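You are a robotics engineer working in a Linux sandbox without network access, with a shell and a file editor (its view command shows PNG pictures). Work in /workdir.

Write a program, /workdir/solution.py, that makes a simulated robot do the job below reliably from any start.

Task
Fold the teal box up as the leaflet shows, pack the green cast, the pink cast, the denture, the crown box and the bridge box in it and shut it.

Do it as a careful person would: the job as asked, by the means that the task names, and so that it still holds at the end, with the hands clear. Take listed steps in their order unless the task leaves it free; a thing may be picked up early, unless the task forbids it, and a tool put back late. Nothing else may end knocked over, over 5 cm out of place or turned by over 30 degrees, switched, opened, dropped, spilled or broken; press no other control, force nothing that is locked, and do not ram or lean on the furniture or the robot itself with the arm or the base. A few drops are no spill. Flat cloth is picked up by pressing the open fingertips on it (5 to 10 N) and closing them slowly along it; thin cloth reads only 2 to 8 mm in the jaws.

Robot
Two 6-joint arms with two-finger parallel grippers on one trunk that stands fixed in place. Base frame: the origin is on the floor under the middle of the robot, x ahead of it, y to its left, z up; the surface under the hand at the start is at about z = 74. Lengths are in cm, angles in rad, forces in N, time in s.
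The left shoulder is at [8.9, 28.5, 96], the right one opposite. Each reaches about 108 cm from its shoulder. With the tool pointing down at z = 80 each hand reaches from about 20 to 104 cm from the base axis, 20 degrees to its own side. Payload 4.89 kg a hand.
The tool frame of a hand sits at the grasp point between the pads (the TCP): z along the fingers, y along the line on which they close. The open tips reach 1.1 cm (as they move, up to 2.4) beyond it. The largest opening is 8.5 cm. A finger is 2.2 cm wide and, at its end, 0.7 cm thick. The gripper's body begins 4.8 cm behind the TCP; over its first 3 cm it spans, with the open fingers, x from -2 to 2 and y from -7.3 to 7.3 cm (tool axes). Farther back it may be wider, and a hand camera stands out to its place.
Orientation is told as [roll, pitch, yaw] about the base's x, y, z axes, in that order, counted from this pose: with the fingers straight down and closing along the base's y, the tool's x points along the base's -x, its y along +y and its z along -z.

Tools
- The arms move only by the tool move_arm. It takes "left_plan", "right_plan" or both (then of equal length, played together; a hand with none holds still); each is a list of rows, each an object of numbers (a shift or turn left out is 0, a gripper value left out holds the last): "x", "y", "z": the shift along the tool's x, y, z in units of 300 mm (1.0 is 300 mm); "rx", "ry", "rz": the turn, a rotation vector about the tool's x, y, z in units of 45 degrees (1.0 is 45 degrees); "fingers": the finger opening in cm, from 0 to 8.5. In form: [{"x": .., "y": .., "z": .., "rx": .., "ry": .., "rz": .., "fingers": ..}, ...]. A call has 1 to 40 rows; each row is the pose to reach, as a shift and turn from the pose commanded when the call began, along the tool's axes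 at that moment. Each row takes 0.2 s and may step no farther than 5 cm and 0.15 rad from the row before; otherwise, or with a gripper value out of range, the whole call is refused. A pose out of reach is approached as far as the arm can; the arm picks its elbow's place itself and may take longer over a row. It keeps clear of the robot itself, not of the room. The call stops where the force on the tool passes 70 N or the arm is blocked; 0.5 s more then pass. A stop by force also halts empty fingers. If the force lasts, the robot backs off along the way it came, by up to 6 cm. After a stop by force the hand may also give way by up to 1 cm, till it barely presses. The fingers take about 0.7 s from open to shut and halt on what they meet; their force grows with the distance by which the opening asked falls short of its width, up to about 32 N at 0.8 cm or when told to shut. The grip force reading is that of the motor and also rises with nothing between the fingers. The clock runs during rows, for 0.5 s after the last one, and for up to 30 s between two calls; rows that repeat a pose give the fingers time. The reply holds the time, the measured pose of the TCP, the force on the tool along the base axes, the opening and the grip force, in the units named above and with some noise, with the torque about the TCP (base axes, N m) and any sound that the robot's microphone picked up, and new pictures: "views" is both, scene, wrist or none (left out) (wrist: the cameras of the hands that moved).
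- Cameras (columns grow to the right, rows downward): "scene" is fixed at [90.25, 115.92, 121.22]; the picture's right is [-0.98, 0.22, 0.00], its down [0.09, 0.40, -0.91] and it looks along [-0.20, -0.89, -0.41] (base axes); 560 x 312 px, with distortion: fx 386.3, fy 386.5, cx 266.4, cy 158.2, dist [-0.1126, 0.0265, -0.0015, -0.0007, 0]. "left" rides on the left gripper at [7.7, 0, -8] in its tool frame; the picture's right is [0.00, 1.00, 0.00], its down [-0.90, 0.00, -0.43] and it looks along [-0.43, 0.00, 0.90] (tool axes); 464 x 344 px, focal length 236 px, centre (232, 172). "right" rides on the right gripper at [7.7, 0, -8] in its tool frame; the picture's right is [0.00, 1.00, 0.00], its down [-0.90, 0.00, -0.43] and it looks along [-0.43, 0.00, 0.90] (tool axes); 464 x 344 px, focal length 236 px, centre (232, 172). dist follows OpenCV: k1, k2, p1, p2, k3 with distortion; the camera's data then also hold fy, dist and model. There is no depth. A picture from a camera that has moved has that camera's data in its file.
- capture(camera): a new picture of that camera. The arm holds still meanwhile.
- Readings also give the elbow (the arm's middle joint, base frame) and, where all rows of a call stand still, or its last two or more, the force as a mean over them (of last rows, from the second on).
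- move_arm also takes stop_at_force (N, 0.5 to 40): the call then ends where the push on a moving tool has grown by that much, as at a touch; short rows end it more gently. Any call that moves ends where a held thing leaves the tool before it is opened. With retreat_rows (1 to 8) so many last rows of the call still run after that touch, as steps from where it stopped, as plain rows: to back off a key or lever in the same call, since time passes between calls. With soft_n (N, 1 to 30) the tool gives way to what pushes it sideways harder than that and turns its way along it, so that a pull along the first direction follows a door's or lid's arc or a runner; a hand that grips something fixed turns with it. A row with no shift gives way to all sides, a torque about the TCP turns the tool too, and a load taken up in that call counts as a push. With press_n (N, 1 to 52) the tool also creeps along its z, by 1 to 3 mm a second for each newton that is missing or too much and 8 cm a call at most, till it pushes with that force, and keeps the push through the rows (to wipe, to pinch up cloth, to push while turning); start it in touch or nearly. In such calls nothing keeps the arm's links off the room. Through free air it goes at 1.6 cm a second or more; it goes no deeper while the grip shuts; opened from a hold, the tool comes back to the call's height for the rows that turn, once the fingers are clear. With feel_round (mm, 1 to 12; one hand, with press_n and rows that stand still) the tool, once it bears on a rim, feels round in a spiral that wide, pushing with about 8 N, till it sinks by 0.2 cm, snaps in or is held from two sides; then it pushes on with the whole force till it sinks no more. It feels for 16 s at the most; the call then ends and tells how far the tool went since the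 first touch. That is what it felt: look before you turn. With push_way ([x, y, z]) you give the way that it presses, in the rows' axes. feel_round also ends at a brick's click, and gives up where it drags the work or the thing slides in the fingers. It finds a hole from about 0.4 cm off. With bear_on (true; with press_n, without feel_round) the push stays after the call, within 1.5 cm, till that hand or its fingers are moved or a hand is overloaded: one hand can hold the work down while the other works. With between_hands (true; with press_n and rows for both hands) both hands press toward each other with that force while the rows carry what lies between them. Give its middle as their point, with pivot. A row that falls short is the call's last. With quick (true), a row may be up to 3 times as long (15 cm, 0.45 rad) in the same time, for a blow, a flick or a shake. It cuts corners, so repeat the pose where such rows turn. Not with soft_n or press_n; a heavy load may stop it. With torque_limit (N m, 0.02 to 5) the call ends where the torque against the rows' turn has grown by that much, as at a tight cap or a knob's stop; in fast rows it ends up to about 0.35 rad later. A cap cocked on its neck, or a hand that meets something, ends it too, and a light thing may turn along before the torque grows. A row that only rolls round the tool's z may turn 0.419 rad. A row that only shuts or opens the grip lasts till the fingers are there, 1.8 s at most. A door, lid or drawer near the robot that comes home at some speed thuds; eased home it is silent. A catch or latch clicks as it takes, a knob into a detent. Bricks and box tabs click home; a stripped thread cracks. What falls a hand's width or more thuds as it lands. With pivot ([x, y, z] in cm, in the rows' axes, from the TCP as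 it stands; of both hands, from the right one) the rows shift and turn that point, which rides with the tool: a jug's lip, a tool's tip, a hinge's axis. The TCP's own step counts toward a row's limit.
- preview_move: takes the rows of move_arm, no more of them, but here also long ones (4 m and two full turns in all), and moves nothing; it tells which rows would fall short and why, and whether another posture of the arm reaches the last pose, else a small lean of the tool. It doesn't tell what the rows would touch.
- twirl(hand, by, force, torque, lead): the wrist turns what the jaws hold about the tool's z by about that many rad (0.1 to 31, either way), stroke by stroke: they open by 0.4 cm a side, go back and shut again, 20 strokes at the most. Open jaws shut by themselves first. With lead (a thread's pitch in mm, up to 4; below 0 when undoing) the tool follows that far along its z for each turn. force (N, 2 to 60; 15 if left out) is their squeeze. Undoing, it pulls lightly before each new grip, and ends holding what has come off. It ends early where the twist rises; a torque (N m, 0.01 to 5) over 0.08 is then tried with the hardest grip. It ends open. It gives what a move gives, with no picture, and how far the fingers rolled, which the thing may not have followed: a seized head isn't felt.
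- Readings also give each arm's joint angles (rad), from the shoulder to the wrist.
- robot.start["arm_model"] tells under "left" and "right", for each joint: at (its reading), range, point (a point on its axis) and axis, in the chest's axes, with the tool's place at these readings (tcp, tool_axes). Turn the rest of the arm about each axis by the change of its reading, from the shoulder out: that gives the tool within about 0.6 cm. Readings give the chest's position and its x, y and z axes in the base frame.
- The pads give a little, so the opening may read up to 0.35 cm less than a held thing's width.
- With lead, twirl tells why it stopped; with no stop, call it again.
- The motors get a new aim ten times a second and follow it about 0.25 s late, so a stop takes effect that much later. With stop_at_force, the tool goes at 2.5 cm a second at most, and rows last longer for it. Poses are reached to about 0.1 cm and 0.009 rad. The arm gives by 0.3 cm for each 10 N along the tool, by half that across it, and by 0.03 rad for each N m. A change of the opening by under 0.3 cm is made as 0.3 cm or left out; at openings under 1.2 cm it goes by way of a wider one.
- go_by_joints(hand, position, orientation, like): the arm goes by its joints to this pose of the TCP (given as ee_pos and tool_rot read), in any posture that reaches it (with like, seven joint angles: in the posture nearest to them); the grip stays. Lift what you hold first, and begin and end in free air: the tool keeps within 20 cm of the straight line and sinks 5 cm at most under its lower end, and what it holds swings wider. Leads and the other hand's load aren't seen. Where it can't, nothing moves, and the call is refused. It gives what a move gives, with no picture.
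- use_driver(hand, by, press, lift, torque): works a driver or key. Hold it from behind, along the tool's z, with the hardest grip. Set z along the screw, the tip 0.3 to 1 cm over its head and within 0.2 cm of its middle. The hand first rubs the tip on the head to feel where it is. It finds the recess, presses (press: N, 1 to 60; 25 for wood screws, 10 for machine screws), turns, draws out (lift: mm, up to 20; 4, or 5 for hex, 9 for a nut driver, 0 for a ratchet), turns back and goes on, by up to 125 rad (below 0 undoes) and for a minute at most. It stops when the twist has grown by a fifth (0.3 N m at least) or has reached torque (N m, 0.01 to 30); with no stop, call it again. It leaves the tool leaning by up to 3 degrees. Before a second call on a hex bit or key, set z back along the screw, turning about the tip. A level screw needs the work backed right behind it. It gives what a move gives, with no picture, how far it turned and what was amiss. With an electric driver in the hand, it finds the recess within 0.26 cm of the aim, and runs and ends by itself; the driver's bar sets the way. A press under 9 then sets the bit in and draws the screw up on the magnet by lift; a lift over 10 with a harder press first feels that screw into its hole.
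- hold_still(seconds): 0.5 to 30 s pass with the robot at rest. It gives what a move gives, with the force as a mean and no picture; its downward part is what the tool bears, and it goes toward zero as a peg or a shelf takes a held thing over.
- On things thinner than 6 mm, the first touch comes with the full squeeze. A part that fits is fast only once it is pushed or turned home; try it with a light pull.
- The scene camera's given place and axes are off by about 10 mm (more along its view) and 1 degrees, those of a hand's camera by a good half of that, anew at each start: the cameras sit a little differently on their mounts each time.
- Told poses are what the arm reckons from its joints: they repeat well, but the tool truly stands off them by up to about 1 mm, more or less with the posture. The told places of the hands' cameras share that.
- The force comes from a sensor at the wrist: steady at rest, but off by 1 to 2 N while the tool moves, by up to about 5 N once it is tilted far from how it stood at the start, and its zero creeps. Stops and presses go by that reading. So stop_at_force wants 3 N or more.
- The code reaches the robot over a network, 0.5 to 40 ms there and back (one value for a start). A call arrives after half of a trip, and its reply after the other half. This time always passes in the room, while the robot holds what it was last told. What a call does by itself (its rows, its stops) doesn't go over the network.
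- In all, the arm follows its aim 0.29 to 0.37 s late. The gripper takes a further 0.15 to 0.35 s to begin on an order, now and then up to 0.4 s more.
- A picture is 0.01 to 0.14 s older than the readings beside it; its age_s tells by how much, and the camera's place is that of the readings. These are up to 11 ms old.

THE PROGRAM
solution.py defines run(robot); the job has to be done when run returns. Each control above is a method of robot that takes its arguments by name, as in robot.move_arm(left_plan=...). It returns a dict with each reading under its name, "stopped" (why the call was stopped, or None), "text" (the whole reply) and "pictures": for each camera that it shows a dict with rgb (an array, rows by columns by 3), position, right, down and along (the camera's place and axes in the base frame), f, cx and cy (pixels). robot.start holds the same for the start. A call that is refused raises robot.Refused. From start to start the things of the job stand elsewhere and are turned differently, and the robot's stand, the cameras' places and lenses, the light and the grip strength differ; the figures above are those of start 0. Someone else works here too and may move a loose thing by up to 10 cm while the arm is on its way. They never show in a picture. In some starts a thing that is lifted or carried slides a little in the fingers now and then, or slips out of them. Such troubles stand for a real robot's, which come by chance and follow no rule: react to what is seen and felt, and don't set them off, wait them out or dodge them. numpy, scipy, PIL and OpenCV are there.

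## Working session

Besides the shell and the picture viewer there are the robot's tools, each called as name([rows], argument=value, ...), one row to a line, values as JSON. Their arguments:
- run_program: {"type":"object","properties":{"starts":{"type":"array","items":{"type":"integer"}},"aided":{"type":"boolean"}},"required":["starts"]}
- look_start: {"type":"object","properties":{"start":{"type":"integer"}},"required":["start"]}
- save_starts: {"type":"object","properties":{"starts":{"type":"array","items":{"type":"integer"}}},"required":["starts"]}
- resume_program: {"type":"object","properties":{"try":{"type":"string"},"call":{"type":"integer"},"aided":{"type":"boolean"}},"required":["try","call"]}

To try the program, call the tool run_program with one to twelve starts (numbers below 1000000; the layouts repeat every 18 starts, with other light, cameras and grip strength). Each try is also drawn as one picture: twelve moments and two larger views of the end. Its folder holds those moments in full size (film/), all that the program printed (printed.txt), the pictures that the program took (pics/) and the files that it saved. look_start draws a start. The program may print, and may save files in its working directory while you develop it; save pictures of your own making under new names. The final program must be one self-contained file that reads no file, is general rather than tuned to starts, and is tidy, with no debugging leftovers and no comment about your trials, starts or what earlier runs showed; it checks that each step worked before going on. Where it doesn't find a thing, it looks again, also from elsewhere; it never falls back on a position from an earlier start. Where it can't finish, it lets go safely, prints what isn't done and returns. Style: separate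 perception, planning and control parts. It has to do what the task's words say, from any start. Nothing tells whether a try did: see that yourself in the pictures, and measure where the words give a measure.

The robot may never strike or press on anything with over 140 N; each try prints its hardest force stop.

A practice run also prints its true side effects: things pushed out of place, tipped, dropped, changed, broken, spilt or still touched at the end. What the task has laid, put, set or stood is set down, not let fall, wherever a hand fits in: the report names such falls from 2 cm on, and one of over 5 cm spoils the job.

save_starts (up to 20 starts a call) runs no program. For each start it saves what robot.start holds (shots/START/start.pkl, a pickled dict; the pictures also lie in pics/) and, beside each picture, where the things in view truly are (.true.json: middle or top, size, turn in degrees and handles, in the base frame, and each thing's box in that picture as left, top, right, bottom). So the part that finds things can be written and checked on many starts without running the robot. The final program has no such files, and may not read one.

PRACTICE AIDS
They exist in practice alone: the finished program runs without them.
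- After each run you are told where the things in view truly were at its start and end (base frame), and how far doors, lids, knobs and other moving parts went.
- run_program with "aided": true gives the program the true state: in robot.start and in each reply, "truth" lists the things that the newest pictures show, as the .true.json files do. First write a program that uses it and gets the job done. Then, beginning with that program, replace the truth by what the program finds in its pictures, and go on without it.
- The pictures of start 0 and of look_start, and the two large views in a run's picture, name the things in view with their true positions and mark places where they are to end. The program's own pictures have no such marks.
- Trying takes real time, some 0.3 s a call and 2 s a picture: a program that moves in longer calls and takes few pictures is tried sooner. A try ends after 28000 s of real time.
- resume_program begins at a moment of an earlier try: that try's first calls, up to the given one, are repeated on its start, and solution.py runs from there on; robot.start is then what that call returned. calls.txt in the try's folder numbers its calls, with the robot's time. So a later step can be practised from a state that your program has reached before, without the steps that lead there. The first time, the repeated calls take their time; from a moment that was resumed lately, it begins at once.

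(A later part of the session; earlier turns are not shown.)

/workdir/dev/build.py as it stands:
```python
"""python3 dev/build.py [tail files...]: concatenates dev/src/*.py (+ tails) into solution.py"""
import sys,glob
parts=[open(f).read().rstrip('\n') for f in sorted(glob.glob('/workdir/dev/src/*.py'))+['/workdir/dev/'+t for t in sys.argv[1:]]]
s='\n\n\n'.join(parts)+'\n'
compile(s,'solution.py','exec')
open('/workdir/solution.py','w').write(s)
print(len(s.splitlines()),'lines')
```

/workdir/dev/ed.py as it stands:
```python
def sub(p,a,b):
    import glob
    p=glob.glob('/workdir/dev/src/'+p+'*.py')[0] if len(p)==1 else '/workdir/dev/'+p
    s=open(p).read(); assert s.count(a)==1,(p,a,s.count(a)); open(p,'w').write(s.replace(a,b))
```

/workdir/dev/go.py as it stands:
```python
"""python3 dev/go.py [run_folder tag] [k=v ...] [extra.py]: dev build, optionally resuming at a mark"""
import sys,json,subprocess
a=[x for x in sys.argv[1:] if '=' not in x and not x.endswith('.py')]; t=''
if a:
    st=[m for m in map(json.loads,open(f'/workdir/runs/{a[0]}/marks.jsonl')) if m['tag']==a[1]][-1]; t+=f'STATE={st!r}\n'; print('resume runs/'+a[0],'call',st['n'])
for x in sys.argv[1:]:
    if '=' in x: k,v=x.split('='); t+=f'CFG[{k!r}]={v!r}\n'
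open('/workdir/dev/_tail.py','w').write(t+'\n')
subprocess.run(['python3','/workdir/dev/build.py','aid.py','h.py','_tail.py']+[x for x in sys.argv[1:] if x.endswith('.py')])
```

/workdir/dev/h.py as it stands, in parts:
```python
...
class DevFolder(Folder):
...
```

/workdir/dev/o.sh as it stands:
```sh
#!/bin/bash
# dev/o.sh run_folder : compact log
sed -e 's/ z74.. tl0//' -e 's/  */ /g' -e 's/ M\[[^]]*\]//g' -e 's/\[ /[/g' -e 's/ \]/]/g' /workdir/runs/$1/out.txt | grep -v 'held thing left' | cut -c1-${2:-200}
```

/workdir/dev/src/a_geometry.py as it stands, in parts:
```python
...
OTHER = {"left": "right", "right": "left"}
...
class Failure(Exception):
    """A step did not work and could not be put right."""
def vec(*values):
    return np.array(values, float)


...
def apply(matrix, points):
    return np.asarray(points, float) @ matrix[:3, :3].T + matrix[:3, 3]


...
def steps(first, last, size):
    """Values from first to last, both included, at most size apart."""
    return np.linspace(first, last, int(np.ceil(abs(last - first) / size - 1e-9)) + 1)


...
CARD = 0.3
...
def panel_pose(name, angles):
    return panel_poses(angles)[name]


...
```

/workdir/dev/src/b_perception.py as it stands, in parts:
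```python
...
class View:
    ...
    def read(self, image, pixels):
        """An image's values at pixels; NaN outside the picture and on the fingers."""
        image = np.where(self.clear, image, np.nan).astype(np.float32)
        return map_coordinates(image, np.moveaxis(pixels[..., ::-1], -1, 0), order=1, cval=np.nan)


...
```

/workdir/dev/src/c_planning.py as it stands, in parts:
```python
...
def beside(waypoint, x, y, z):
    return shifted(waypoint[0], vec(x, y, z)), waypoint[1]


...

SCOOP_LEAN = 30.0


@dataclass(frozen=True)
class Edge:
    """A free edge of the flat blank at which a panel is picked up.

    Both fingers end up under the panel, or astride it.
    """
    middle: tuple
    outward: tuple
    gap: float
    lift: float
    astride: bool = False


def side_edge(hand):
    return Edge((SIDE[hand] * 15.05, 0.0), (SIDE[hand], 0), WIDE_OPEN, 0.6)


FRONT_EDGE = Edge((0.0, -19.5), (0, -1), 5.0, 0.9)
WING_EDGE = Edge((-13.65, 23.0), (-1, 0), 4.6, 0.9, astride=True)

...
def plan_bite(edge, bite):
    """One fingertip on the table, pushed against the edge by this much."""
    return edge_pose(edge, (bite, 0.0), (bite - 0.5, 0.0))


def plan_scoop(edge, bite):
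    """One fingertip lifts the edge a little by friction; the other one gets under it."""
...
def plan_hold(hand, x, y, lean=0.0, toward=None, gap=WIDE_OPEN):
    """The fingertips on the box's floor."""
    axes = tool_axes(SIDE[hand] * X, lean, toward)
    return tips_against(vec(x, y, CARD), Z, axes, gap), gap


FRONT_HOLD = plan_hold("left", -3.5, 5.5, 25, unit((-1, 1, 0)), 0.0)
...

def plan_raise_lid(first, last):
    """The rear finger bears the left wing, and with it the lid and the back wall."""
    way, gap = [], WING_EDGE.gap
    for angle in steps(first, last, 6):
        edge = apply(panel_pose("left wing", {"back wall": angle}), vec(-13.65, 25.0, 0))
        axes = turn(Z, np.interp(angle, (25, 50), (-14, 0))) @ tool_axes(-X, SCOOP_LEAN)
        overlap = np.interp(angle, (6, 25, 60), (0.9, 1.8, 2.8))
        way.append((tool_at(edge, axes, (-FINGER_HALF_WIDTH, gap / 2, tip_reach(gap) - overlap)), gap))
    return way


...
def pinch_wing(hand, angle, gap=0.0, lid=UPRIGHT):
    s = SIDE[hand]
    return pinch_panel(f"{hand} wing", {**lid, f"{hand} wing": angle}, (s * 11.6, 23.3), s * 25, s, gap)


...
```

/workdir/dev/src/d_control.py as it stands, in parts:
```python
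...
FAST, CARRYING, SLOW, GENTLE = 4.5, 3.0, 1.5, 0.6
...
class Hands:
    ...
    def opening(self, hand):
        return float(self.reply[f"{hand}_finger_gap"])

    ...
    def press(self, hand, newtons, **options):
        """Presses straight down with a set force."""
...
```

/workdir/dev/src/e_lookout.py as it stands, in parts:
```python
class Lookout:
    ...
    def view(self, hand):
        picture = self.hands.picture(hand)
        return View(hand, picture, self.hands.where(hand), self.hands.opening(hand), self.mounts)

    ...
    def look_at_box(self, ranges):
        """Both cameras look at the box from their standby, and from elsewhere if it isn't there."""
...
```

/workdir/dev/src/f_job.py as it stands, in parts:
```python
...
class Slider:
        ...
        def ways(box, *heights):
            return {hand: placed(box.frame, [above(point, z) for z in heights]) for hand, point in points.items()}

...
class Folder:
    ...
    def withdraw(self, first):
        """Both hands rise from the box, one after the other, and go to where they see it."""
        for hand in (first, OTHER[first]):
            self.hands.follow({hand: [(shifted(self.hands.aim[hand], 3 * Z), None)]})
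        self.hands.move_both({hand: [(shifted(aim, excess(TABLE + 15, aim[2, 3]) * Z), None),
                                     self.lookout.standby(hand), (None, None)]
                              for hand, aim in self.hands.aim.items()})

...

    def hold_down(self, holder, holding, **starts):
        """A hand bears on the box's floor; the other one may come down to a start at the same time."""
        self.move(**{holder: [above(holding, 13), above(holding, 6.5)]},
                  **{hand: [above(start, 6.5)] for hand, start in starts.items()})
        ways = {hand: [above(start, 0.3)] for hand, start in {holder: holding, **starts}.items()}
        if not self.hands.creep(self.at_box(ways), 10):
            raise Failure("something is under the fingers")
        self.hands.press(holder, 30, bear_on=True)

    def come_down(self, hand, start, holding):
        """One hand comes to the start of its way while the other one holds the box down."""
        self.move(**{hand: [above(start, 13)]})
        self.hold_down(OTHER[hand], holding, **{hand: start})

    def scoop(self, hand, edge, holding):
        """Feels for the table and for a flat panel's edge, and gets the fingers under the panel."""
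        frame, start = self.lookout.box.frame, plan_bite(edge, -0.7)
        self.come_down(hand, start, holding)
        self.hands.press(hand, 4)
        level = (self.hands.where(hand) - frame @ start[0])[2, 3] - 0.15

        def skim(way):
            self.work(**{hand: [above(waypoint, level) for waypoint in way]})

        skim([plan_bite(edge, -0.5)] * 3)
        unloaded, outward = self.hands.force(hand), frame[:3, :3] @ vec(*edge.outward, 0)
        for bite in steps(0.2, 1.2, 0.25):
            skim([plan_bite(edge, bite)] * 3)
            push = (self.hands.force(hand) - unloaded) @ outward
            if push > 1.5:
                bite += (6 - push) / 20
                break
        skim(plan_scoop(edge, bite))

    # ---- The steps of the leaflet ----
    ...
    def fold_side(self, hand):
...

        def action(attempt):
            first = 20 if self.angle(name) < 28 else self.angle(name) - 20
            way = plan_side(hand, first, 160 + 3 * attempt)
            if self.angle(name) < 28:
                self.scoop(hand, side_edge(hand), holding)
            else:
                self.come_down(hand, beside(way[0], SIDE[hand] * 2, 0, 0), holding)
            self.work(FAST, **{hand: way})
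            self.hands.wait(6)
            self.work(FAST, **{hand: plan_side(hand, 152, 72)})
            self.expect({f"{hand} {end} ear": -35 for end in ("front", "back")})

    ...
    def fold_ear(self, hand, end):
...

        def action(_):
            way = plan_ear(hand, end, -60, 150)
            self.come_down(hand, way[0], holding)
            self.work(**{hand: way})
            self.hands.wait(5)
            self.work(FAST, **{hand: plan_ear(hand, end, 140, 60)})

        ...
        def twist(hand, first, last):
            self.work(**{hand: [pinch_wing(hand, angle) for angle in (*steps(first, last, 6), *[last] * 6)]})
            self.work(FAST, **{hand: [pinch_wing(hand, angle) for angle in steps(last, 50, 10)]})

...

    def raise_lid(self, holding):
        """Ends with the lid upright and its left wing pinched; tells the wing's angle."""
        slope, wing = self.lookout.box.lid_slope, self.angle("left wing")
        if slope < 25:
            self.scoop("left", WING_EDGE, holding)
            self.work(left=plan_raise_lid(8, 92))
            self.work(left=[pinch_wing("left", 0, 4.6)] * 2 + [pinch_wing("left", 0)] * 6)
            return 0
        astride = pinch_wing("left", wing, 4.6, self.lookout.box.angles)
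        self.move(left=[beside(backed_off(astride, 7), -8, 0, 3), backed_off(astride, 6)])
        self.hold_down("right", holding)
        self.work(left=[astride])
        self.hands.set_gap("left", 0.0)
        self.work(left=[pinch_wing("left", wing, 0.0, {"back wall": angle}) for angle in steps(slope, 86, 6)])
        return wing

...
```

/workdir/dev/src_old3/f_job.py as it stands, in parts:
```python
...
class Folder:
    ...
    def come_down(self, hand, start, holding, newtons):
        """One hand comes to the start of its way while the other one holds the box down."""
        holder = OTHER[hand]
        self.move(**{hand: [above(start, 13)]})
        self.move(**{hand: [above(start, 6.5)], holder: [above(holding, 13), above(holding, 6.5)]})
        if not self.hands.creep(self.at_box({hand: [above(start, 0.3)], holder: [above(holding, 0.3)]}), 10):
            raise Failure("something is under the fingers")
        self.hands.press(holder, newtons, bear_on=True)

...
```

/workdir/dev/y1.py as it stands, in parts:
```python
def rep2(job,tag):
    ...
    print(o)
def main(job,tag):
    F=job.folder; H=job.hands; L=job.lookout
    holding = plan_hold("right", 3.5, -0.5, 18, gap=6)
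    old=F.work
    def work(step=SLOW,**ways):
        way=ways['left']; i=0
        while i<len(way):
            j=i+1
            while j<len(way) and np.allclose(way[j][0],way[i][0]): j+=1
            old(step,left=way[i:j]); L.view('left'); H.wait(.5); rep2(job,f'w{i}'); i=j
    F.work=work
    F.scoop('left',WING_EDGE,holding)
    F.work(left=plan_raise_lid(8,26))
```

```bash
cd /workdir && cat runs/079_start406/out.txt; sed -n '/^PANELS/,/^def panel_pose/p' dev/src/a_geometry.py | head -70; grep -n "wing" dev/src/a_geometry.py; sed -n '/^def tip_reach/,/^def tips_at/p;/^def tool_axes/,/^def tool_at/p' dev/src/a_geometry.py
```

```text
w0       box 0.03,0.05,-0.12 | tip in -0.51 z -0.04 edge in 0.07 z 0.01 | tip in -1.02 z -0.04 edge in 0.08 z 0.01 F[-2.  -1.5  4. ] R[-2.5 -4.8 30. ] BW=0.0 LW=0.1
w0       box 0.09,0.09,-0.48 | tip in -0.05 z -0.08 edge in 0.27 z 0.01 | tip in -0.56 z -0.05 edge in 0.31 z 0.01 F[-7.1  0.8  4.4] R[-1.5 -4.4 30. ] BW=0.0 LW=0.1
w0       box 0.10,0.10,-0.57 | tip in 0.05 z 0.35 edge in 0.31 z 0.37 | tip in -0.50 z -0.05 edge in 0.36 z 0.39 F[-5.5  0.5  4.6] R[-1.  -3.9 29.7] BW=0.3 LW=3.9
w1       box 0.10,0.10,-0.57 | tip in 0.26 z 0.83 edge in 0.30 z 0.10 | tip in -0.28 z -0.04 edge in 0.36 z 0.13 F[-1.8 -0.3  4.6] R[-1.  -3.9 29.6] BW=0.3 LW=0.5
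w5       box 0.10,0.10,-0.57 | tip in 0.12 z 0.80 edge in 0.30 z 0.10 | tip in 0.10 z -0.05 edge in 0.36 z 0.13 F[-3.8 -0.4  5.3] R[-1.  -4.  29.6] BW=0.3 LW=0.5
w8       box 0.11,0.12,-0.57 | tip in -0.43 z 0.82 edge in 0.31 z 0.10 | tip in 0.11 z -0.04 edge in 0.36 z 0.13 F[-4.8  0.5  5.1] R[-0.8 -3.9 29.3] BW=0.3 LW=0.5
w11      box 0.16,0.15,-0.73 | tip in -0.56 z 0.85 edge in 0.42 z 0.51 | tip in 0.25 z 0.47 edge in 0.48 z 0.57 F[-3.6 -0.1  4.2] R[-0.2 -3.8 29.5] BW=0.7 LW=4.6
w12      box 0.18,0.16,-0.94 | tip in -0.81 z 1.16 edge in 0.53 z 0.86 | tip in 0.39 z 1.03 edge in 0.62 z 0.99 F[-4.7  1.8  2.8] R[ 0.2 -4.  29.7] BW=1.4 LW=7.2
w0       box 0.18,0.19,-1.13 | tip in -0.71 z 1.47 edge in 0.58 z 0.04 | tip in 0.57 z 1.46 edge in 0.68 z 0.05 F[-0.3 -0.4  1.1] R[ 0.  -4.  29.6] BW=0.1 LW=0.3
w1       box 0.17,0.20,-1.09 | tip in -0.55 z 2.95 edge in 0.54 z 0.04 | tip in 0.73 z 2.94 edge in 0.64 z 0.05 F[-0.8 -1.   0.9] R[-0.  -4.1 29.4] BW=0.1 LW=0.3
w2       box 0.17,0.20,-1.00 | tip in -0.52 z 4.33 edge in 0.51 z 0.04 | tip in 0.76 z 4.32 edge in 0.60 z 0.05 F[-0.3 -0.6  0.6] R[-0.2 -4.  29.4] BW=0.1 LW=0.3
w3       box 0.17,0.20,-1.00 | tip in -0.28 z 5.79 edge in 0.49 z 0.04 | tip in 0.96 z 5.78 edge in 0.59 z 0.05 F[-0.4 -0.7  0.6] R[-0.2 -3.9 29.5] BW=0.1 LW=0.3
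PANELS = make_panels()


def panel_poses(angles):
165:    """How far the fingertips reach beyond the TCP; they swing forward as they close."""
231:        panels[f"{name} wing"] = Panel("lid", (s * 9.2, 21.3), (s, 0), mirrored(
def tip_reach(gap):
    """How far the fingertips reach beyond the TCP; they swing forward as they close."""
    return np.sqrt(5.75 ** 2 - (gap / 2 - 0.55) ** 2) - 3.3


def tool_axes(camera, lean=0.0, toward=None):
def tool_axes(camera, lean=0.0, toward=None):
    """Fingers down, the camera on the given side, the wrist leaning toward a level direction."""
    """Fingers down, the camera on the given side, the wrist leaning toward a level direction."""
    x = unit(camera)
    x = unit(camera)
    upright = np.column_stack([x, np.cross(-Z, x), -Z])
    upright = np.column_stack([x, np.cross(-Z, x), -Z])
    return turn(np.cross(Z, x if toward is None else toward), lean) @ upright
    return turn(np.cross(Z, x if toward is None else toward), lean) @ upright




def tool_at(point, axes, local):
def tool_at(point, axes, local):
    """The tool pose that puts a point given in the tool frame at a place."""
    return pose(np.asarray(point, float) - axes @ np.asarray(local, float), axes)


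def tips_at(point, axes, gap):
```

```bash
cd /workdir && sed -n 222,240p dev/src/a_geometry.py; python3 - <<'E'
s=open('dev/y1.py').read()
s=s[:s.index('def main')]
open('dev/y0.py','w').write(s)
open('dev/y1.py','w').write('''
def main(job,tag):
    F=job.folder; H=job.hands; L=job.lookout
    old=F.work; press=H.press
    def work(step=SLOW,**ways):
        way=ways['left']; i=0
        while i<len(way):
            j=i+1
            while j<len(way) and np.allclose(way[j][0],way[i][0]): j+=1
            old(step,left=way[i:j]); L.view('left'); rep2(job,f'w{i}'); i=j
    for newtons,holding in ((45,plan_hold("right", 3.5, -0.5, 18, gap=6)),(45,plan_hold("right", 3.5, 2.0, 18, gap=3))):
        print('=====',newtons)
        H.press=lambda hand,n,**o: press(hand,newtons if n==30 else n,**o)
        F.work=work
        F.scoop('left',WING_EDGE,holding)
        F.work(left=plan_raise_lid(8,14))
        F.work=old
        w=plan_raise_lid(14,8); F.work(left=w+[beside(w[-1],-3,0,0)])
        F.withdraw('left'); L.look_at_box({})
''')
E
python3 dev/go.py 078_start406 backears y0.py y1.py
```

```text
        def mirrored(points):
            return tuple((s * x, y) for x, y in points)

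        panels[f"{name} side"] = Panel("floor", (s * 9.65, 0), (s, 0), mirrored(
            [(9.65, -8.0), (15.05, -8.0), (15.05, 8.0), (9.65, 8.0)]))
        for end, e in (("front", -1), ("back", 1)):
            panels[f"{name} {end} ear"] = Panel(f"{name} side", (s * 12.4, e * 7.85), (0, e), mirrored(
                [(9.95, e * 7.85), (14.85, e * 7.85), (14.85, e * 11.8), (13.85, e * 13.75),
                 (9.95, e * 13.75)]))
        panels[f"{name} wing"] = Panel("lid", (s * 9.2, 21.3), (s, 0), mirrored(
            [(9.2, 14.25), (9.9, 14.4), (10.9, 15.05), (11.9, 16.15), (12.8, 17.7), (13.65, 19.5),
             (13.65, 26.5), (9.2, 28.25)]))
    return panels


PANELS = make_panels()


def panel_poses(angles):
2517 lines
resume runs/078_start406 call 291
```

resume_program(try="078_start406", call=291, aided=true)

```text
start 406: the program ran to its end; ended at 639 s after 64 calls; force stops 0; side effects: none; picture: runs/080_start406/film.png
truly, at the start (base frame, cm): teal box middle [76.0, 34.3, 74.1], turned -15.0 degrees; green cast middle [106.1, 68.1, 75.3], turned 134.0 degrees; teal box inside top [76.0, 34.5, 74.3], turned -15.0 degrees; pink cast middle [107.3, 48.9, 75.3], turned -176.0 degrees; denture middle [67.4, -4.4, 75.0], turned -79.0 degrees; crown box middle [46.0, 8.7, 75.1], turned 37.0 degrees; bridge box middle [53.0, 3.4, 75.1], turned 97.0 degrees; teal box left side middle [64.0, 37.5, 74.1], turned to 0.0 degrees (shut 90.0, open 0.0); teal box left back ear middle [66.7, 47.9, 74.1], turned to 0.0 degrees (shut 90.0, open 0.0); teal box left front ear middle [61.3, 27.1, 74.1], turned to -0.0 degrees (shut 90.0, open 0.0); teal box inner wall middle [71.6, 17.8, 74.1], turned to -0.0 degrees (shut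 90.0, open 0.0); teal box left lid wing middle [70.6, 58.1, 74.1], turned to 0.0 degrees (shut 90.0, open 0.0); teal box wall top middle [72.4, 20.8, 74.1], turned to -0.0 degrees (shut 90.0, open 0.0); teal box front wall middle [73.2, 23.7, 74.1], turned to -0.0 degrees (shut 90.0, open 0.0); teal box back wall middle [78.8, 44.9, 74.1], turned to -0.0 degrees (shut 90.0, open 0.0); teal box lid middle [81.4, 54.9, 74.1], turned to -0.0 degrees (shut 90.0, open 0.0)
truly, at the end (base frame, cm): teal box middle [52.9, 13.0, 74.2], turned -62.0 degrees; green cast middle [63.9, -11.2, 75.3], turned 50.0 degrees; teal box inside top [53.1, 13.1, 74.3], turned -62.0 degrees; pink cast middle [53.0, -13.8, 75.3], turned -81.0 degrees; teal box right side middle [57.4, 4.5, 76.9], turned to 90.2 degrees (shut 90.0, open 0.0); teal box left side middle [48.4, 21.6, 76.9], turned to 90.1 degrees (shut 90.0, open 0.0); teal box right back ear middle [63.1, 10.9, 76.9], turned to 86.2 degrees (shut 90.0, open 0.0); teal box left back ear middle [56.8, 22.7, 76.9], turned to 86.7 degrees (shut 90.0, open 0.0); teal box wall top middle [46.0, 9.4, 79.6], turned to 90.8 degrees (shut 90.0, open 0.0); teal box inner wall middle [46.3, 9.5, 76.9], turned to 88.4 degrees (shut 90.0, open 0.0); teal box front wall middle [45.7, 9.2, 76.9], turned to 89.5 degrees (shut 90.0, open 0.0); teal box back wall middle [62.6, 18.2, 74.2], turned to 0.4 degrees (shut 90.0, open 0.0); teal box right lid wing middle [77.4, 13.2, 74.2], turned to 0.1 degrees (shut 90.0, open 0.0); teal box left lid wing middle [66.7, 33.2, 74.2], turned to 1.2 degrees (shut 90.0, open 0.0); teal box lid middle [71.8, 23.1, 74.2], turned to -0.5 degrees (shut 90.0, open 0.0); leaflet middle [94.9, 11.9, 87.3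], turned -134.0 degrees
truly, parts that move: teal box left side turns from 90 (shut) to 0 (open) degrees: 0 at the start, 0 to 90.1 on the way, 90.1 at the end; teal box left back ear turns from 90 (shut) to 0 (open) degrees: 0 at the start, 0 to 86.7 on the way, 86.7 at the end; teal box left front ear turns from 90 (shut) to 0 (open) degrees: -0 at the start, -0 to -0 on the way, -0 at the end; teal box inner wall turns from 90 (shut) to 0 (open) degrees: -0 at the start, -0 to 88.4 on the way, 88.4 at the end; teal box left lid wing turns from 90 (shut) to 0 (open) degrees: 0 at the start, 0 to 9.2 on the way, 1.2 at the end; teal box wall top turns from 90 (shut) to 0 (open) degrees: -0 at the start, -0 to 90.8 on the way, 90.8 at the end; teal box front wall turns from 90 (shut) to 0 (open) degrees: -0 at the start, -0 to 89.5 on the way, 89.5 at the end; teal box back wall turns from 90 (shut) to 0 (open) degrees: -0 at the start, -0 to 8.3 on the way, 0.4 at the end
```

```bash
cd /workdir && cat runs/080_start406/out.txt | cut -c1-190
```

```text
===== 45
w0       box 0.03,0.05,-0.04 | tip in -0.56 z -0.05 edge in 0.04 z 0.01 | tip in -1.05 z -0.04 edge in 0.04 z 0.01 F[-2.  -0.1  3.9] R[-1.1 -7.3 44.3] BW=0.0 LID=-0.0 LW=0.1
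w0       box 0.06,0.10,-0.30 | tip in -0.08 z -0.05 edge in 0.16 z 0.01 | tip in -0.56 z -0.04 edge in 0.19 z 0.01 F[-8.4  0.5  4.9] R[ 0.2 -6.7 44.8] BW=0.0 LID=-0.0 LW=0.1
w0       box 0.08,0.10,-0.30 | tip in -0.03 z 0.36 edge in 0.18 z 0.38 | tip in -0.54 z -0.04 edge in 0.21 z 0.41 F[-6.6 -0.4  4.6] R[ 0.4 -6.4 44.8] BW=0.3 LID=-0.0 LW=4.1
w1       box 0.09,0.10,-0.44 | tip in 0.02 z 0.81 edge in 0.26 z 0.77 | tip in -0.52 z -0.05 edge in 0.30 z 0.84 F[-6.   0.6  2.7] R[ 0.2 -6.1 44.6] BW=0.8 LID=-0.0 LW=7.7
w5       box 0.09,0.10,-0.44 | tip in 0.05 z 0.84 edge in 0.24 z 0.13 | tip in 0.01 z -0.03 edge in 0.28 z 0.15 F[-5.3 -1.   5.3] R[ 0.7 -5.9 44.6] BW=0.3 LID=-0.0 LW=0.8
w8       box 0.09,0.10,-0.46 | tip in -0.49 z 0.83 edge in 0.25 z 0.13 | tip in 0.04 z -0.03 edge in 0.29 z 0.15 F[-5.7  0.1  4.7] R[ 0.8 -5.9 44.6] BW=0.3 LID=0.0 LW=0.8
w11      box 0.10,0.12,-0.61 | tip in -0.70 z 0.89 edge in 0.32 z 0.57 | tip in 0.14 z 0.52 edge in 0.38 z 0.66 F[-4.7 -0.3  3.4] R[ 1.1 -5.7 44.9] BW=0.7 LID=0.3 LW=4.9
w12      box 0.13,0.14,-0.63 | tip in -0.91 z 1.16 edge in 0.37 z 0.97 | tip in 0.29 z 1.02 edge in 0.43 z 1.15 F[-6.4  0.5  2.1] R[ 1.  -5.7 44.9] BW=1.4 LID=0.5 LW=7.9
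w0       box 0.13,0.15,-0.60 | tip in -0.94 z 1.43 edge in 0.37 z 1.30 | tip in 0.33 z 1.44 edge in 0.43 z 1.63 F[-6.2  3.  -1. ] R[-0.1 -5.3 44.6] BW=2.0 LID=1.6 LW=9.2
w1       box 0.16,0.18,-0.91 | tip in -0.78 z 2.98 edge in 0.47 z 2.26 | tip in 0.49 z 2.98 edge in 0.55 z 3.36 F[-5.3  0.9 -0.1] R[ 0.5 -5.  44.4] BW=7.1 LID=5.1 LW=4.2
   STOPPED 319 stopped in row 1 (right hand): the held thing left the tool; the commanded pose is now the measured one
[323 t=608] look box 52.8,13.1,-61.5 err -0.01,-0.05,0.1 | true LS=90 RS=90 LFE=90 RFE=90 LBE=87 RBE=86 FW=90 WT=91 IW=88 LW=1 | seen 
===== 45
w0       box 0.01,0.06,-0.09 | tip in -0.60 z -0.04 edge in 0.04 z 0.09 | tip in -1.11 z -0.04 edge in 0.05 z 0.08 F[-1.3 -0.2  4. ] R[-0.2 -7.4 46.1] BW=0.1 LID=-0.2 LW=1.2
w0       box 0.02,0.08,-0.29 | tip in -0.12 z -0.05 edge in 0.12 z 0.10 | tip in -0.60 z -0.05 edge in 0.15 z 0.10 F[-8.6  0.5  4.2] R[ 0.3 -6.9 46.3] BW=0.1 LID=-0.1 LW=1.2
w0       box 0.06,0.10,-0.36 | tip in -0.06 z 0.36 edge in 0.19 z 0.48 | tip in -0.58 z -0.03 edge in 0.22 z 0.54 F[-5.2 -0.5  2.2] R[ 1.1 -7.  46.5] BW=0.9 LID=-0.2 LW=4.0
w1       box 0.06,0.10,-0.49 | tip in -0.01 z 0.85 edge in 0.25 z 0.85 | tip in -0.56 z -0.01 edge in 0.30 z 0.95 F[-5.1 -0.3  3. ] R[ 1.1 -6.6 46.4] BW=1.3 LID=-0.2 LW=7.7
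w5       box 0.06,0.10,-0.49 | tip in -0.01 z 0.87 edge in 0.24 z 0.76 | tip in -0.02 z -0.01 edge in 0.29 z 0.86 F[-4.6  0.2  3.6] R[ 1.2 -6.6 46.2] BW=1.3 LID=-0.2 LW=6.5
w8       box 0.07,0.11,-0.45 | tip in -0.54 z 0.82 edge in 0.23 z 0.68 | tip in -0.03 z -0.05 edge in 0.28 z 0.79 F[-3.   0.1  3.4] R[ 1.2 -6.4 46.2] BW=1.3 LID=-0.1 LW=5.3
w11      box 0.06,0.12,-0.46 | tip in -0.65 z 0.90 edge in 0.24 z 0.95 | tip in 0.18 z 0.50 edge in 0.28 z 1.15 F[-1.8 -0.5  2.2] R[ 1.4 -6.4 46.1] BW=1.6 LID=0.6 LW=6.9
w12      box 0.07,0.12,-0.59 | tip in -0.87 z 1.16 edge in 0.30 z 1.24 | tip in 0.34 z 1.03 edge in 0.36 z 1.52 F[-3.8 -0.   1.9] R[ 1.4 -6.6 46.4] BW=2.2 LID=0.9 LW=8.6
w0       box 0.08,0.13,-0.53 | tip in -0.86 z 1.58 edge in 0.26 z 1.57 | tip in 0.41 z 1.61 edge in 0.31 z 2.28 F[-4.9  1.4  0.3] R[ 1.2 -6.2 45.6] BW=4.4 LID=3.4 LW=3.9
w1       box 0.10,0.14,-0.56 | tip in -0.75 z 3.06 edge in 0.28 z 2.52 | tip in 0.52 z 3.09 edge in 0.33 z 3.78 F[-6.8  0.4 -0.1] R[ 1.5 -6.  45.6] BW=8.3 LID=5.8 LW=3.9
   STOPPED 351 stopped in row 1 (right hand): the held thing left the tool; the commanded pose is now the measured one
[355 t=639] look box 52.9,13.0,-61.9 err -0.03,-0.04,-0.0 | true LS=90 RS=90 LFE=90 RFE=90 LBE=87 RBE=86 FW=90 WT=91 IW=88 LW=1 | seen 
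```

```bash
cd /workdir && for r in 057_start132 058_start131 054_start117 054_start102; do echo == $r; dev/o.sh $r 260 | sed -n '/MARK backears/,/MARK flap/p' | sed -e 's/LS=90 RS=90 LFE=90 RFE=90 LBE=8. RBE=8. FW=[0-9]* WT=[0-9]* IW=[0-9]*//g' | head -12; done; for r in 054_start113 054_start116 057_start107 061_start143; do echo == $r; dev/o.sh $r 260 | sed -n '/MARK backears/,/MARK wings/p' | sed -e 's/LS=90 RS=90 LFE=90 RFE=90 LBE=8. RBE=8. FW=[0-9]* WT=[0-9]* IW=[0-9]*//g' | head -6; done
```

```text
== 057_start132
[333 t=678] ==== MARK backears 07:20:30
[359 t=746] look box 54.8,-0.6,-54.6 err 0.00,0.12,0.2 | true  BW=37 LW=53 RW=49 | seen BW=36 LID=3 LW=56 RW=48
[359 t=746] ==== MARK wings 07:22:07
[373 t=777] look box 54.9,-0.6,-54.6 err -0.00,0.13,0.1 | true  BW=38 FLAP=52 LW=53 RW=49 | seen BW=30 LID=14 FLAP=26
[387 t=807] look box 55.0,-0.6,-54.9 err -0.03,0.12,0.2 | true  BW=38 FLAP=54 LW=53 RW=49 | seen BW=30 LID=14 FLAP=37
[387 t=807] ==== MARK flap 07:23:15
== 058_start131
[270 t=554] ==== MARK backears 07:43:09
[296 t=622] look box 55.1,-0.5,-55.4 err -0.03,0.04,-0.0 | true  BW=38 LW=53 RW=48 | seen BW=38 LID=2 LW=53 RW=49
[296 t=622] ==== MARK wings 07:44:45
[310 t=654] look box 55.2,-0.5,-55.6 err -0.02,-0.01,0.1 | true  BW=38 FLAP=52 LW=53 RW=48 | seen BW=31 LID=14 FLAP=28
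[324 t=683] look box 55.2,-0.5,-55.6 err -0.02,-0.04,-0.0 | true  BW=38 FLAP=53 LW=53 RW=48 | seen BW=31 LID=14 FLAP=35
[324 t=683] ==== MARK flap 07:45:47
== 054_start117
[260 t=548] ==== MARK backears 06:23:07
[286 t=617] look box 52.4,3.8,-60.7 err -0.10,0.14,-0.2 | true  BW=36 LW=52 RW=49 | seen BW=36 LW=51 RW=49
[286 t=617] ==== MARK wings 06:25:30
[300 t=650] look box 52.5,3.8,-60.8 err -0.07,0.12,-0.2 | true  BW=36 LID=4 FLAP=109 LW=52 RW=49 | seen BW=37 FLAP=10
[314 t=679] look box 52.6,3.8,-61.1 err -0.08,0.12,-0.0 | true  BW=37 LID=3 FLAP=110 LW=52 RW=49 | seen BW=37 FLAP=10
[328 t=712] look box 52.7,3.8,-61.5 err -0.11,0.10,-0.0 | true  BW=37 LID=2 FLAP=111 LW=52 RW=49 | seen BW=37 FLAP=28
Traceback (most recent call last):
 File "solution.py", line 2378, in run
 try: main(job,st['tag'] if st else None)
 ~~~~^^^^^^^^^^^^^^^^^^^^^^^^^^^^^^^
 File "solution.py", line 2388, in main
 for n,f in S[names.index(tag)+1 if tag else 0:names.index(CFG.get('last','shut'))+1]: f(); mark(job,n)
== 054_start102
[272 t=585] ==== MARK backears 06:24:13
[298 t=652] look box 54.2,-0.2,-51.7 err 0.00,0.17,0.1 | true  BW=36 LW=53 RW=48 | seen BW=37 LW=52 RW=52
[298 t=652] ==== MARK wings 06:26:32
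[312 t=683] look box 54.3,-0.2,-51.9 err 0.02,0.13,-0.0 | true  BW=37 LID=4 FLAP=109 LW=53 RW=48 | seen BW=38 FLAP=28
[326 t=713] look box 54.4,-0.2,-52.3 err -0.01,0.14,0.1 | true  BW=37 LID=2 FLAP=111 LW=53 RW=48 | seen BW=38 FLAP=49
[326 t=713] ==== MARK flap 06:28:12
== 054_start113
[271 t=572] ==== MARK backears 06:23:12
[301 t=645] look box 54.8,-0.2,-56.6 err 0.10,0.03,0.1 | true  | seen LW=-4 RW=-4
[327 t=715] look box 55.0,-0.4,-56.7 err 0.09,0.03,-0.0 | true  BW=36 LW=53 RW=48 | seen BW=37 LW=56 RW=49
[327 t=715] ==== MARK wings 06:27:29
== 054_start116
[273 t=598] ==== MARK backears 06:25:02
[299 t=667] look box 55.9,-0.9,-56.6 err 0.03,0.11,0.2 | true  | seen LW=8 RW=-4
[325 t=736] look box 56.1,-1.1,-56.3 err 0.03,0.10,0.1 | true  BW=37 LW=53 RW=48 | seen BW=37 LW=52 RW=55
[325 t=736] ==== MARK wings 06:29:12
== 057_start107
[274 t=592] ==== MARK backears 07:18:07
[300 t=659] look box 54.9,-0.5,-52.8 err -0.08,0.14,0.1 | true  LW=1 | seen BW=-1 LID=1 LW=8 RW=-4
[326 t=726] look box 55.2,-0.7,-52.3 err -0.05,0.10,0.2 | true  BW=36 LW=52 RW=48 | seen BW=36 LW=52 RW=51
[326 t=726] ==== MARK wings 07:20:51
== 061_start143
[261 t=551] ==== MARK backears 08:20:14
[287 t=618] look box 55.2,-0.4,-54.1 err -0.07,0.04,0.0 | true  BW=3 LID=3 LW=1 | seen BW=2 LID=4 LW=-7 RW=-4
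[313 t=687] look box 55.3,-0.5,-53.9 err -0.07,0.02,-0.1 | true  BW=36 LID=8 LW=52 RW=49 | seen BW=36 LID=9 LW=50 RW=53
[313 t=687] ==== MARK wings 08:23:08
```

```bash
cd /workdir/dev && rm -rf src_old6 && cp -r src src_old6 && python3 - <<'E'
exec(open('ed.py').read())
sub('c','''    Both fingers end up under the panel, or astride it.
    """
    middle: tuple
    outward: tuple
    gap: float
    lift: float
    astride: bool = False
''','''    Both fingers end up under the panel, or astride it.  The farther the edge is from the floor,
    the harder the other hand has to hold the box, or it turns away under the push.
    """
    middle: tuple
    outward: tuple
    gap: float
    lift: float
    astride: bool = False
    hold: float = HOLD
''')
sub('c','''SCOOP_LEAN = 30.0
''','''SCOOP_LEAN = 30.0
HOLD = 30.0
''')
sub('c','''WING_EDGE = Edge((-13.65, 23.0), (-1, 0), 4.6, 0.9, astride=True)''','''WING_EDGE = Edge((-13.65, 23.0), (-1, 0), 4.6, 0.9, astride=True, hold=46.0)''')
sub('c','''def plan_raise_lid(first, last):
    """The rear finger bears the left wing, and with it the lid and the back wall."""
    way, gap = [], WING_EDGE.gap
    for angle in steps(first, last, 6):
        edge = apply(panel_pose("left wing", {"back wall": angle}), vec(-13.65, 25.0, 0))
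''','''def plan_raise_lid(bite):
    """The rear finger bears the left wing, and with it the lid and the back wall."""
    way, gap = [], WING_EDGE.gap
    for angle in steps(8, 92, 6):
        inward = np.interp(angle, (25, 60), (bite - 0.1, 0))
        edge = apply(panel_pose("left wing", {"back wall": angle}), vec(inward - 13.65, 25.0, 0))
''')
sub('f','''    def hold_down(self, holder, holding, **starts):''','''    def hold_down(self, holder, holding, newtons=HOLD, **starts):''')
sub('f','''self.hands.press(holder, 30, bear_on=True)''','''self.hands.press(holder, newtons, bear_on=True)''')
sub('f','''    def come_down(self, hand, start, holding):''','''    def come_down(self, hand, start, holding, newtons=HOLD):''')
sub('f','''self.hold_down(OTHER[hand], holding, **{hand: start})''','''self.hold_down(OTHER[hand], holding, newtons, **{hand: start})''')
sub('f','''    def scoop(self, hand, edge, holding):
        """Feels for the table and for a flat panel's edge, and gets the fingers under the panel."""
        frame, start = self.lookout.box.frame, plan_bite(edge, -0.7)
        self.come_down(hand, start, holding)
''','''    def scoop(self, hand, edge, holding, attempt):
        """Feels for the table and for a flat panel's edge, and gets the fingers under the panel.

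        Each new attempt pushes harder against the edge; tells by how much the fingers went past it.
        """
        frame, start = self.lookout.box.frame, plan_bite(edge, -0.7)
        self.come_down(hand, start, holding, edge.hold)
''')
sub('f','''                bite += (6 - push) / 20
                break
        skim(plan_scoop(edge, bite))
''','''                bite += (6 + 1.5 * attempt - push) / 20
                break
        skim(plan_scoop(edge, bite))
        return bite
''')
sub('f','''self.scoop(hand, side_edge(hand), holding)''','''self.scoop(hand, side_edge(hand), holding, attempt)''')
sub('f','''        def action(_):
            self.scoop("right", FRONT_EDGE, FRONT_HOLD)''','''        def action(attempt):
            self.scoop("right", FRONT_EDGE, FRONT_HOLD, attempt)''')
sub('f','''        def action(_):
            twist("left", self.raise_lid(holding), 120)''','''        def action(attempt):
            twist("left", self.raise_lid(holding, attempt), 120)''')
sub('f','''    def raise_lid(self, holding):''','''    def raise_lid(self, holding, attempt):''')
sub('f','''            self.scoop("left", WING_EDGE, holding)
            self.work(left=plan_raise_lid(8, 92))
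            self.work(left=[pinch_wing("left", 0, 4.6)] * 2 + [pinch_wing("left", 0)] * 6)
            return 0
''','''            bite = self.scoop("left", WING_EDGE, holding, attempt)
            self.work(left=plan_raise_lid(bite))
            self.work(left=[pinch_wing("left", 0, 4.6)] * 2 + [pinch_wing("left", 0)] * 6)
            if self.hands.opening("left") < CARD / 3:
                raise Failure("the wing is not between the fingers")
            return 0
''')
E
cd /workdir
cat > dev/y2.py <<'E'
_work=DevFolder.work
def _w(s,step=SLOW,**ways):
    _work(s,step,**ways)
    if getattr(s,'logging',0)>0:
        s.logging-=1
        class J: hands=s.hands; lookout=s.lookout
        s.lookout.view('left'); rep2(J,'scoop' if s.logging else 'raise')
DevFolder.work=_w
_pr=plan_scoop
_fw=DevFolder.scoop
def _s(s,hand,edge,holding,attempt):
    b=_fw(s,hand,edge,holding,attempt)
    if edge is WING_EDGE:
        class J: hands=s.hands; lookout=s.lookout
        s.lookout.view('left'); rep2(J,f'b{b:.2f}'); s.logging=1
    return b
DevFolder.scoop=_s
E
python3 dev/go.py 078_start406 backears last=flap y0.py y2.py
```

```text
2526 lines
resume runs/078_start406 call 291
```

resume_program(try="078_start406", call=291, aided=true)

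```text
start 406: the program ran to its end; ended at 679 s after 42 calls; force stops 0; side effects: none; picture: runs/081_start406/film.png
truly, at the start (base frame, cm): teal box middle [76.0, 34.3, 74.1], turned -15.0 degrees; green cast middle [106.1, 68.1, 75.3], turned 134.0 degrees; teal box inside top [76.0, 34.5, 74.3], turned -15.0 degrees; pink cast middle [107.3, 48.9, 75.3], turned -176.0 degrees; denture middle [67.4, -4.4, 75.0], turned -79.0 degrees; crown box middle [46.0, 8.7, 75.1], turned 37.0 degrees; bridge box middle [53.0, 3.4, 75.1], turned 97.0 degrees; teal box left side middle [64.0, 37.5, 74.1], turned to 0.0 degrees (shut 90.0, open 0.0); teal box left back ear middle [66.7, 47.9, 74.1], turned to 0.0 degrees (shut 90.0, open 0.0); teal box left front ear middle [61.3, 27.1, 74.1], turned to -0.0 degrees (shut 90.0, open 0.0); teal box inner wall middle [71.6, 17.8, 74.1], turned to -0.0 degrees (shut 90.0, open 0.0); teal box left lid wing middle [70.6, 58.1, 74.1], turned to 0.0 degrees (shut 90.0, open 0.0); teal box wall top middle [72.4, 20.8, 74.1], turned to -0.0 degrees (shut 90.0, open 0.0); teal box front wall middle [73.2, 23.7, 74.1], turned to -0.0 degrees (shut 90.0, open 0.0); teal box back wall middle [78.8, 44.9, 74.1], turned to -0.0 degrees (shut 90.0, open 0.0); teal box lid middle [81.4, 54.9, 74.1], turned to -0.0 degrees (shut 90.0, open 0.0)
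truly, at the end (base frame, cm): teal box middle [52.8, 13.0, 74.1], turned -61.0 degrees; green cast middle [63.9, -11.2, 75.3], turned 50.0 degrees; teal box inside top [53.0, 13.1, 74.3], turned -61.0 degrees; pink cast middle [53.0, -13.8, 75.3], turned -81.0 degrees; denture middle [73.0, -21.0, 75.0], turned 120.0 degrees; crown box middle [84.0, -20.0, 75.1], turned -59.0 degrees; bridge box middle [72.0, -31.9, 75.1], turned 30.0 degrees; teal box left lid wing middle [63.2, 30.8, 83.8], turned to 52.3 degrees (shut 90.0, open 0.0); teal box right lid wing middle [73.5, 12.4, 83.7], turned to 48.5 degrees (shut 90.0, open 0.0); teal box lid flap middle [74.1, 24.9, 89.3], turned to 54.2 degrees (shut 90.0, open 0.0); teal box lid middle [69.0, 22.0, 82.3], turned to 0.0 degrees (shut 90.0, open 0.0); teal box right back ear middle [63.1, 11.0, 76.9], turned to 86.4 degrees (shut 90.0, open 0.0); teal box left back ear middle [56.5, 22.7, 76.9], turned to 86.7 degrees (shut 90.0, open 0.0); teal box right side middle [57.5, 4.6, 76.9], turned to 90.2 degrees (shut 90.0, open 0.0); teal box left side middle [48.1, 21.4, 76.9], turned to 90.1 degrees (shut 90.0, open 0.0); teal box wall top middle [46.0, 9.1, 79.6], turned to 90.8 degrees (shut 90.0, open 0.0)
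truly, parts that move: teal box left side turns from 90 (shut) to 0 (open) degrees: 0 at the start, 0 to 90.1 on the way, 90.1 at the end; teal box left back ear turns from 90 (shut) to 0 (open) degrees: 0 at the start, 0 to 89.5 on the way, 86.7 at the end; teal box left front ear turns from 90 (shut) to 0 (open) degrees: -0 at the start, -0 to -0 on the way, -0 at the end; teal box inner wall turns from 90 (shut) to 0 (open) degrees: -0 at the start, -0 to 88.4 on the way, 88.4 at the end; teal box left lid wing turns from 90 (shut) to 0 (open) degrees: 0 at the start, 0 to 119 on the way, 52.3 at the end; teal box wall top turns from 90 (shut) to 0 (open) degrees: -0 at the start, -0 to 90.8 on the way, 90.8 at the end; teal box front wall turns from 90 (shut) to 0 (open) degrees: -0 at the start, -0 to 89.5 on the way, 89.5 at the end; teal box back wall turns from 90 (shut) to 0 (open) degrees: -0 at the start, -0 to 88.8 on the way, 38.1 at the end
```

```bash
cd /workdir && cat runs/081_start406/out.txt | cut -c1-220
```

```text
b0.18    box 0.15,0.14,-0.65 | tip in -0.89 z 1.15 edge in 0.40 z 1.00 | tip in 0.33 z 1.03 edge in 0.46 z 1.20 F[-6.2  1.1  4.5] R[-0.7 -6.4 44.9] BW=1.5 LID=0.6 LW=7.9
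raise    box 0.21,0.22,-1.29 | tip in 1.37 z 14.46 edge in 0.42 z -5.21 | tip in 1.36 z 14.48 edge in 0.41 z 0.09 F[-1.   0.7  1.4] R[-0.6 -6.  44.6] BW=87.9 LID=8.4 LW=4.2
   STOPPED 306 stopped in row 1 (right hand): the held thing left the tool; the commanded pose is now the measured one
[319 t=646] look box 52.8,13.0,-60.7 err -0.01,-0.02,-0.1 | true LS=90 RS=90 LFE=90 RFE=90 LBE=87 RBE=86 FW=90 WT=91 IW=88 BW=37 LW=52 RW=48 | seen BW=37 LID=1 LW=52 RW=54
[319 t=646] ==== MARK wings 12:22:45
   STOPPED 329 stopped in row 1 (right hand): the held thing left the tool; the commanded pose is now the measured one
[333 t=679] look box 52.8,13.0,-60.7 err -0.00,0.02,-0.1 | true LS=90 RS=90 LFE=90 RFE=90 LBE=87 RBE=86 FW=90 WT=91 IW=88 BW=38 FLAP=54 LW=52 RW=48 | seen BW=38 LID=2 FLAP=48
[333 t=679] ==== MARK flap 12:23:22
```

```bash
cd /workdir && python3 dev/go.py last=flap y0.py y2.py
```

```text
2525 lines
```

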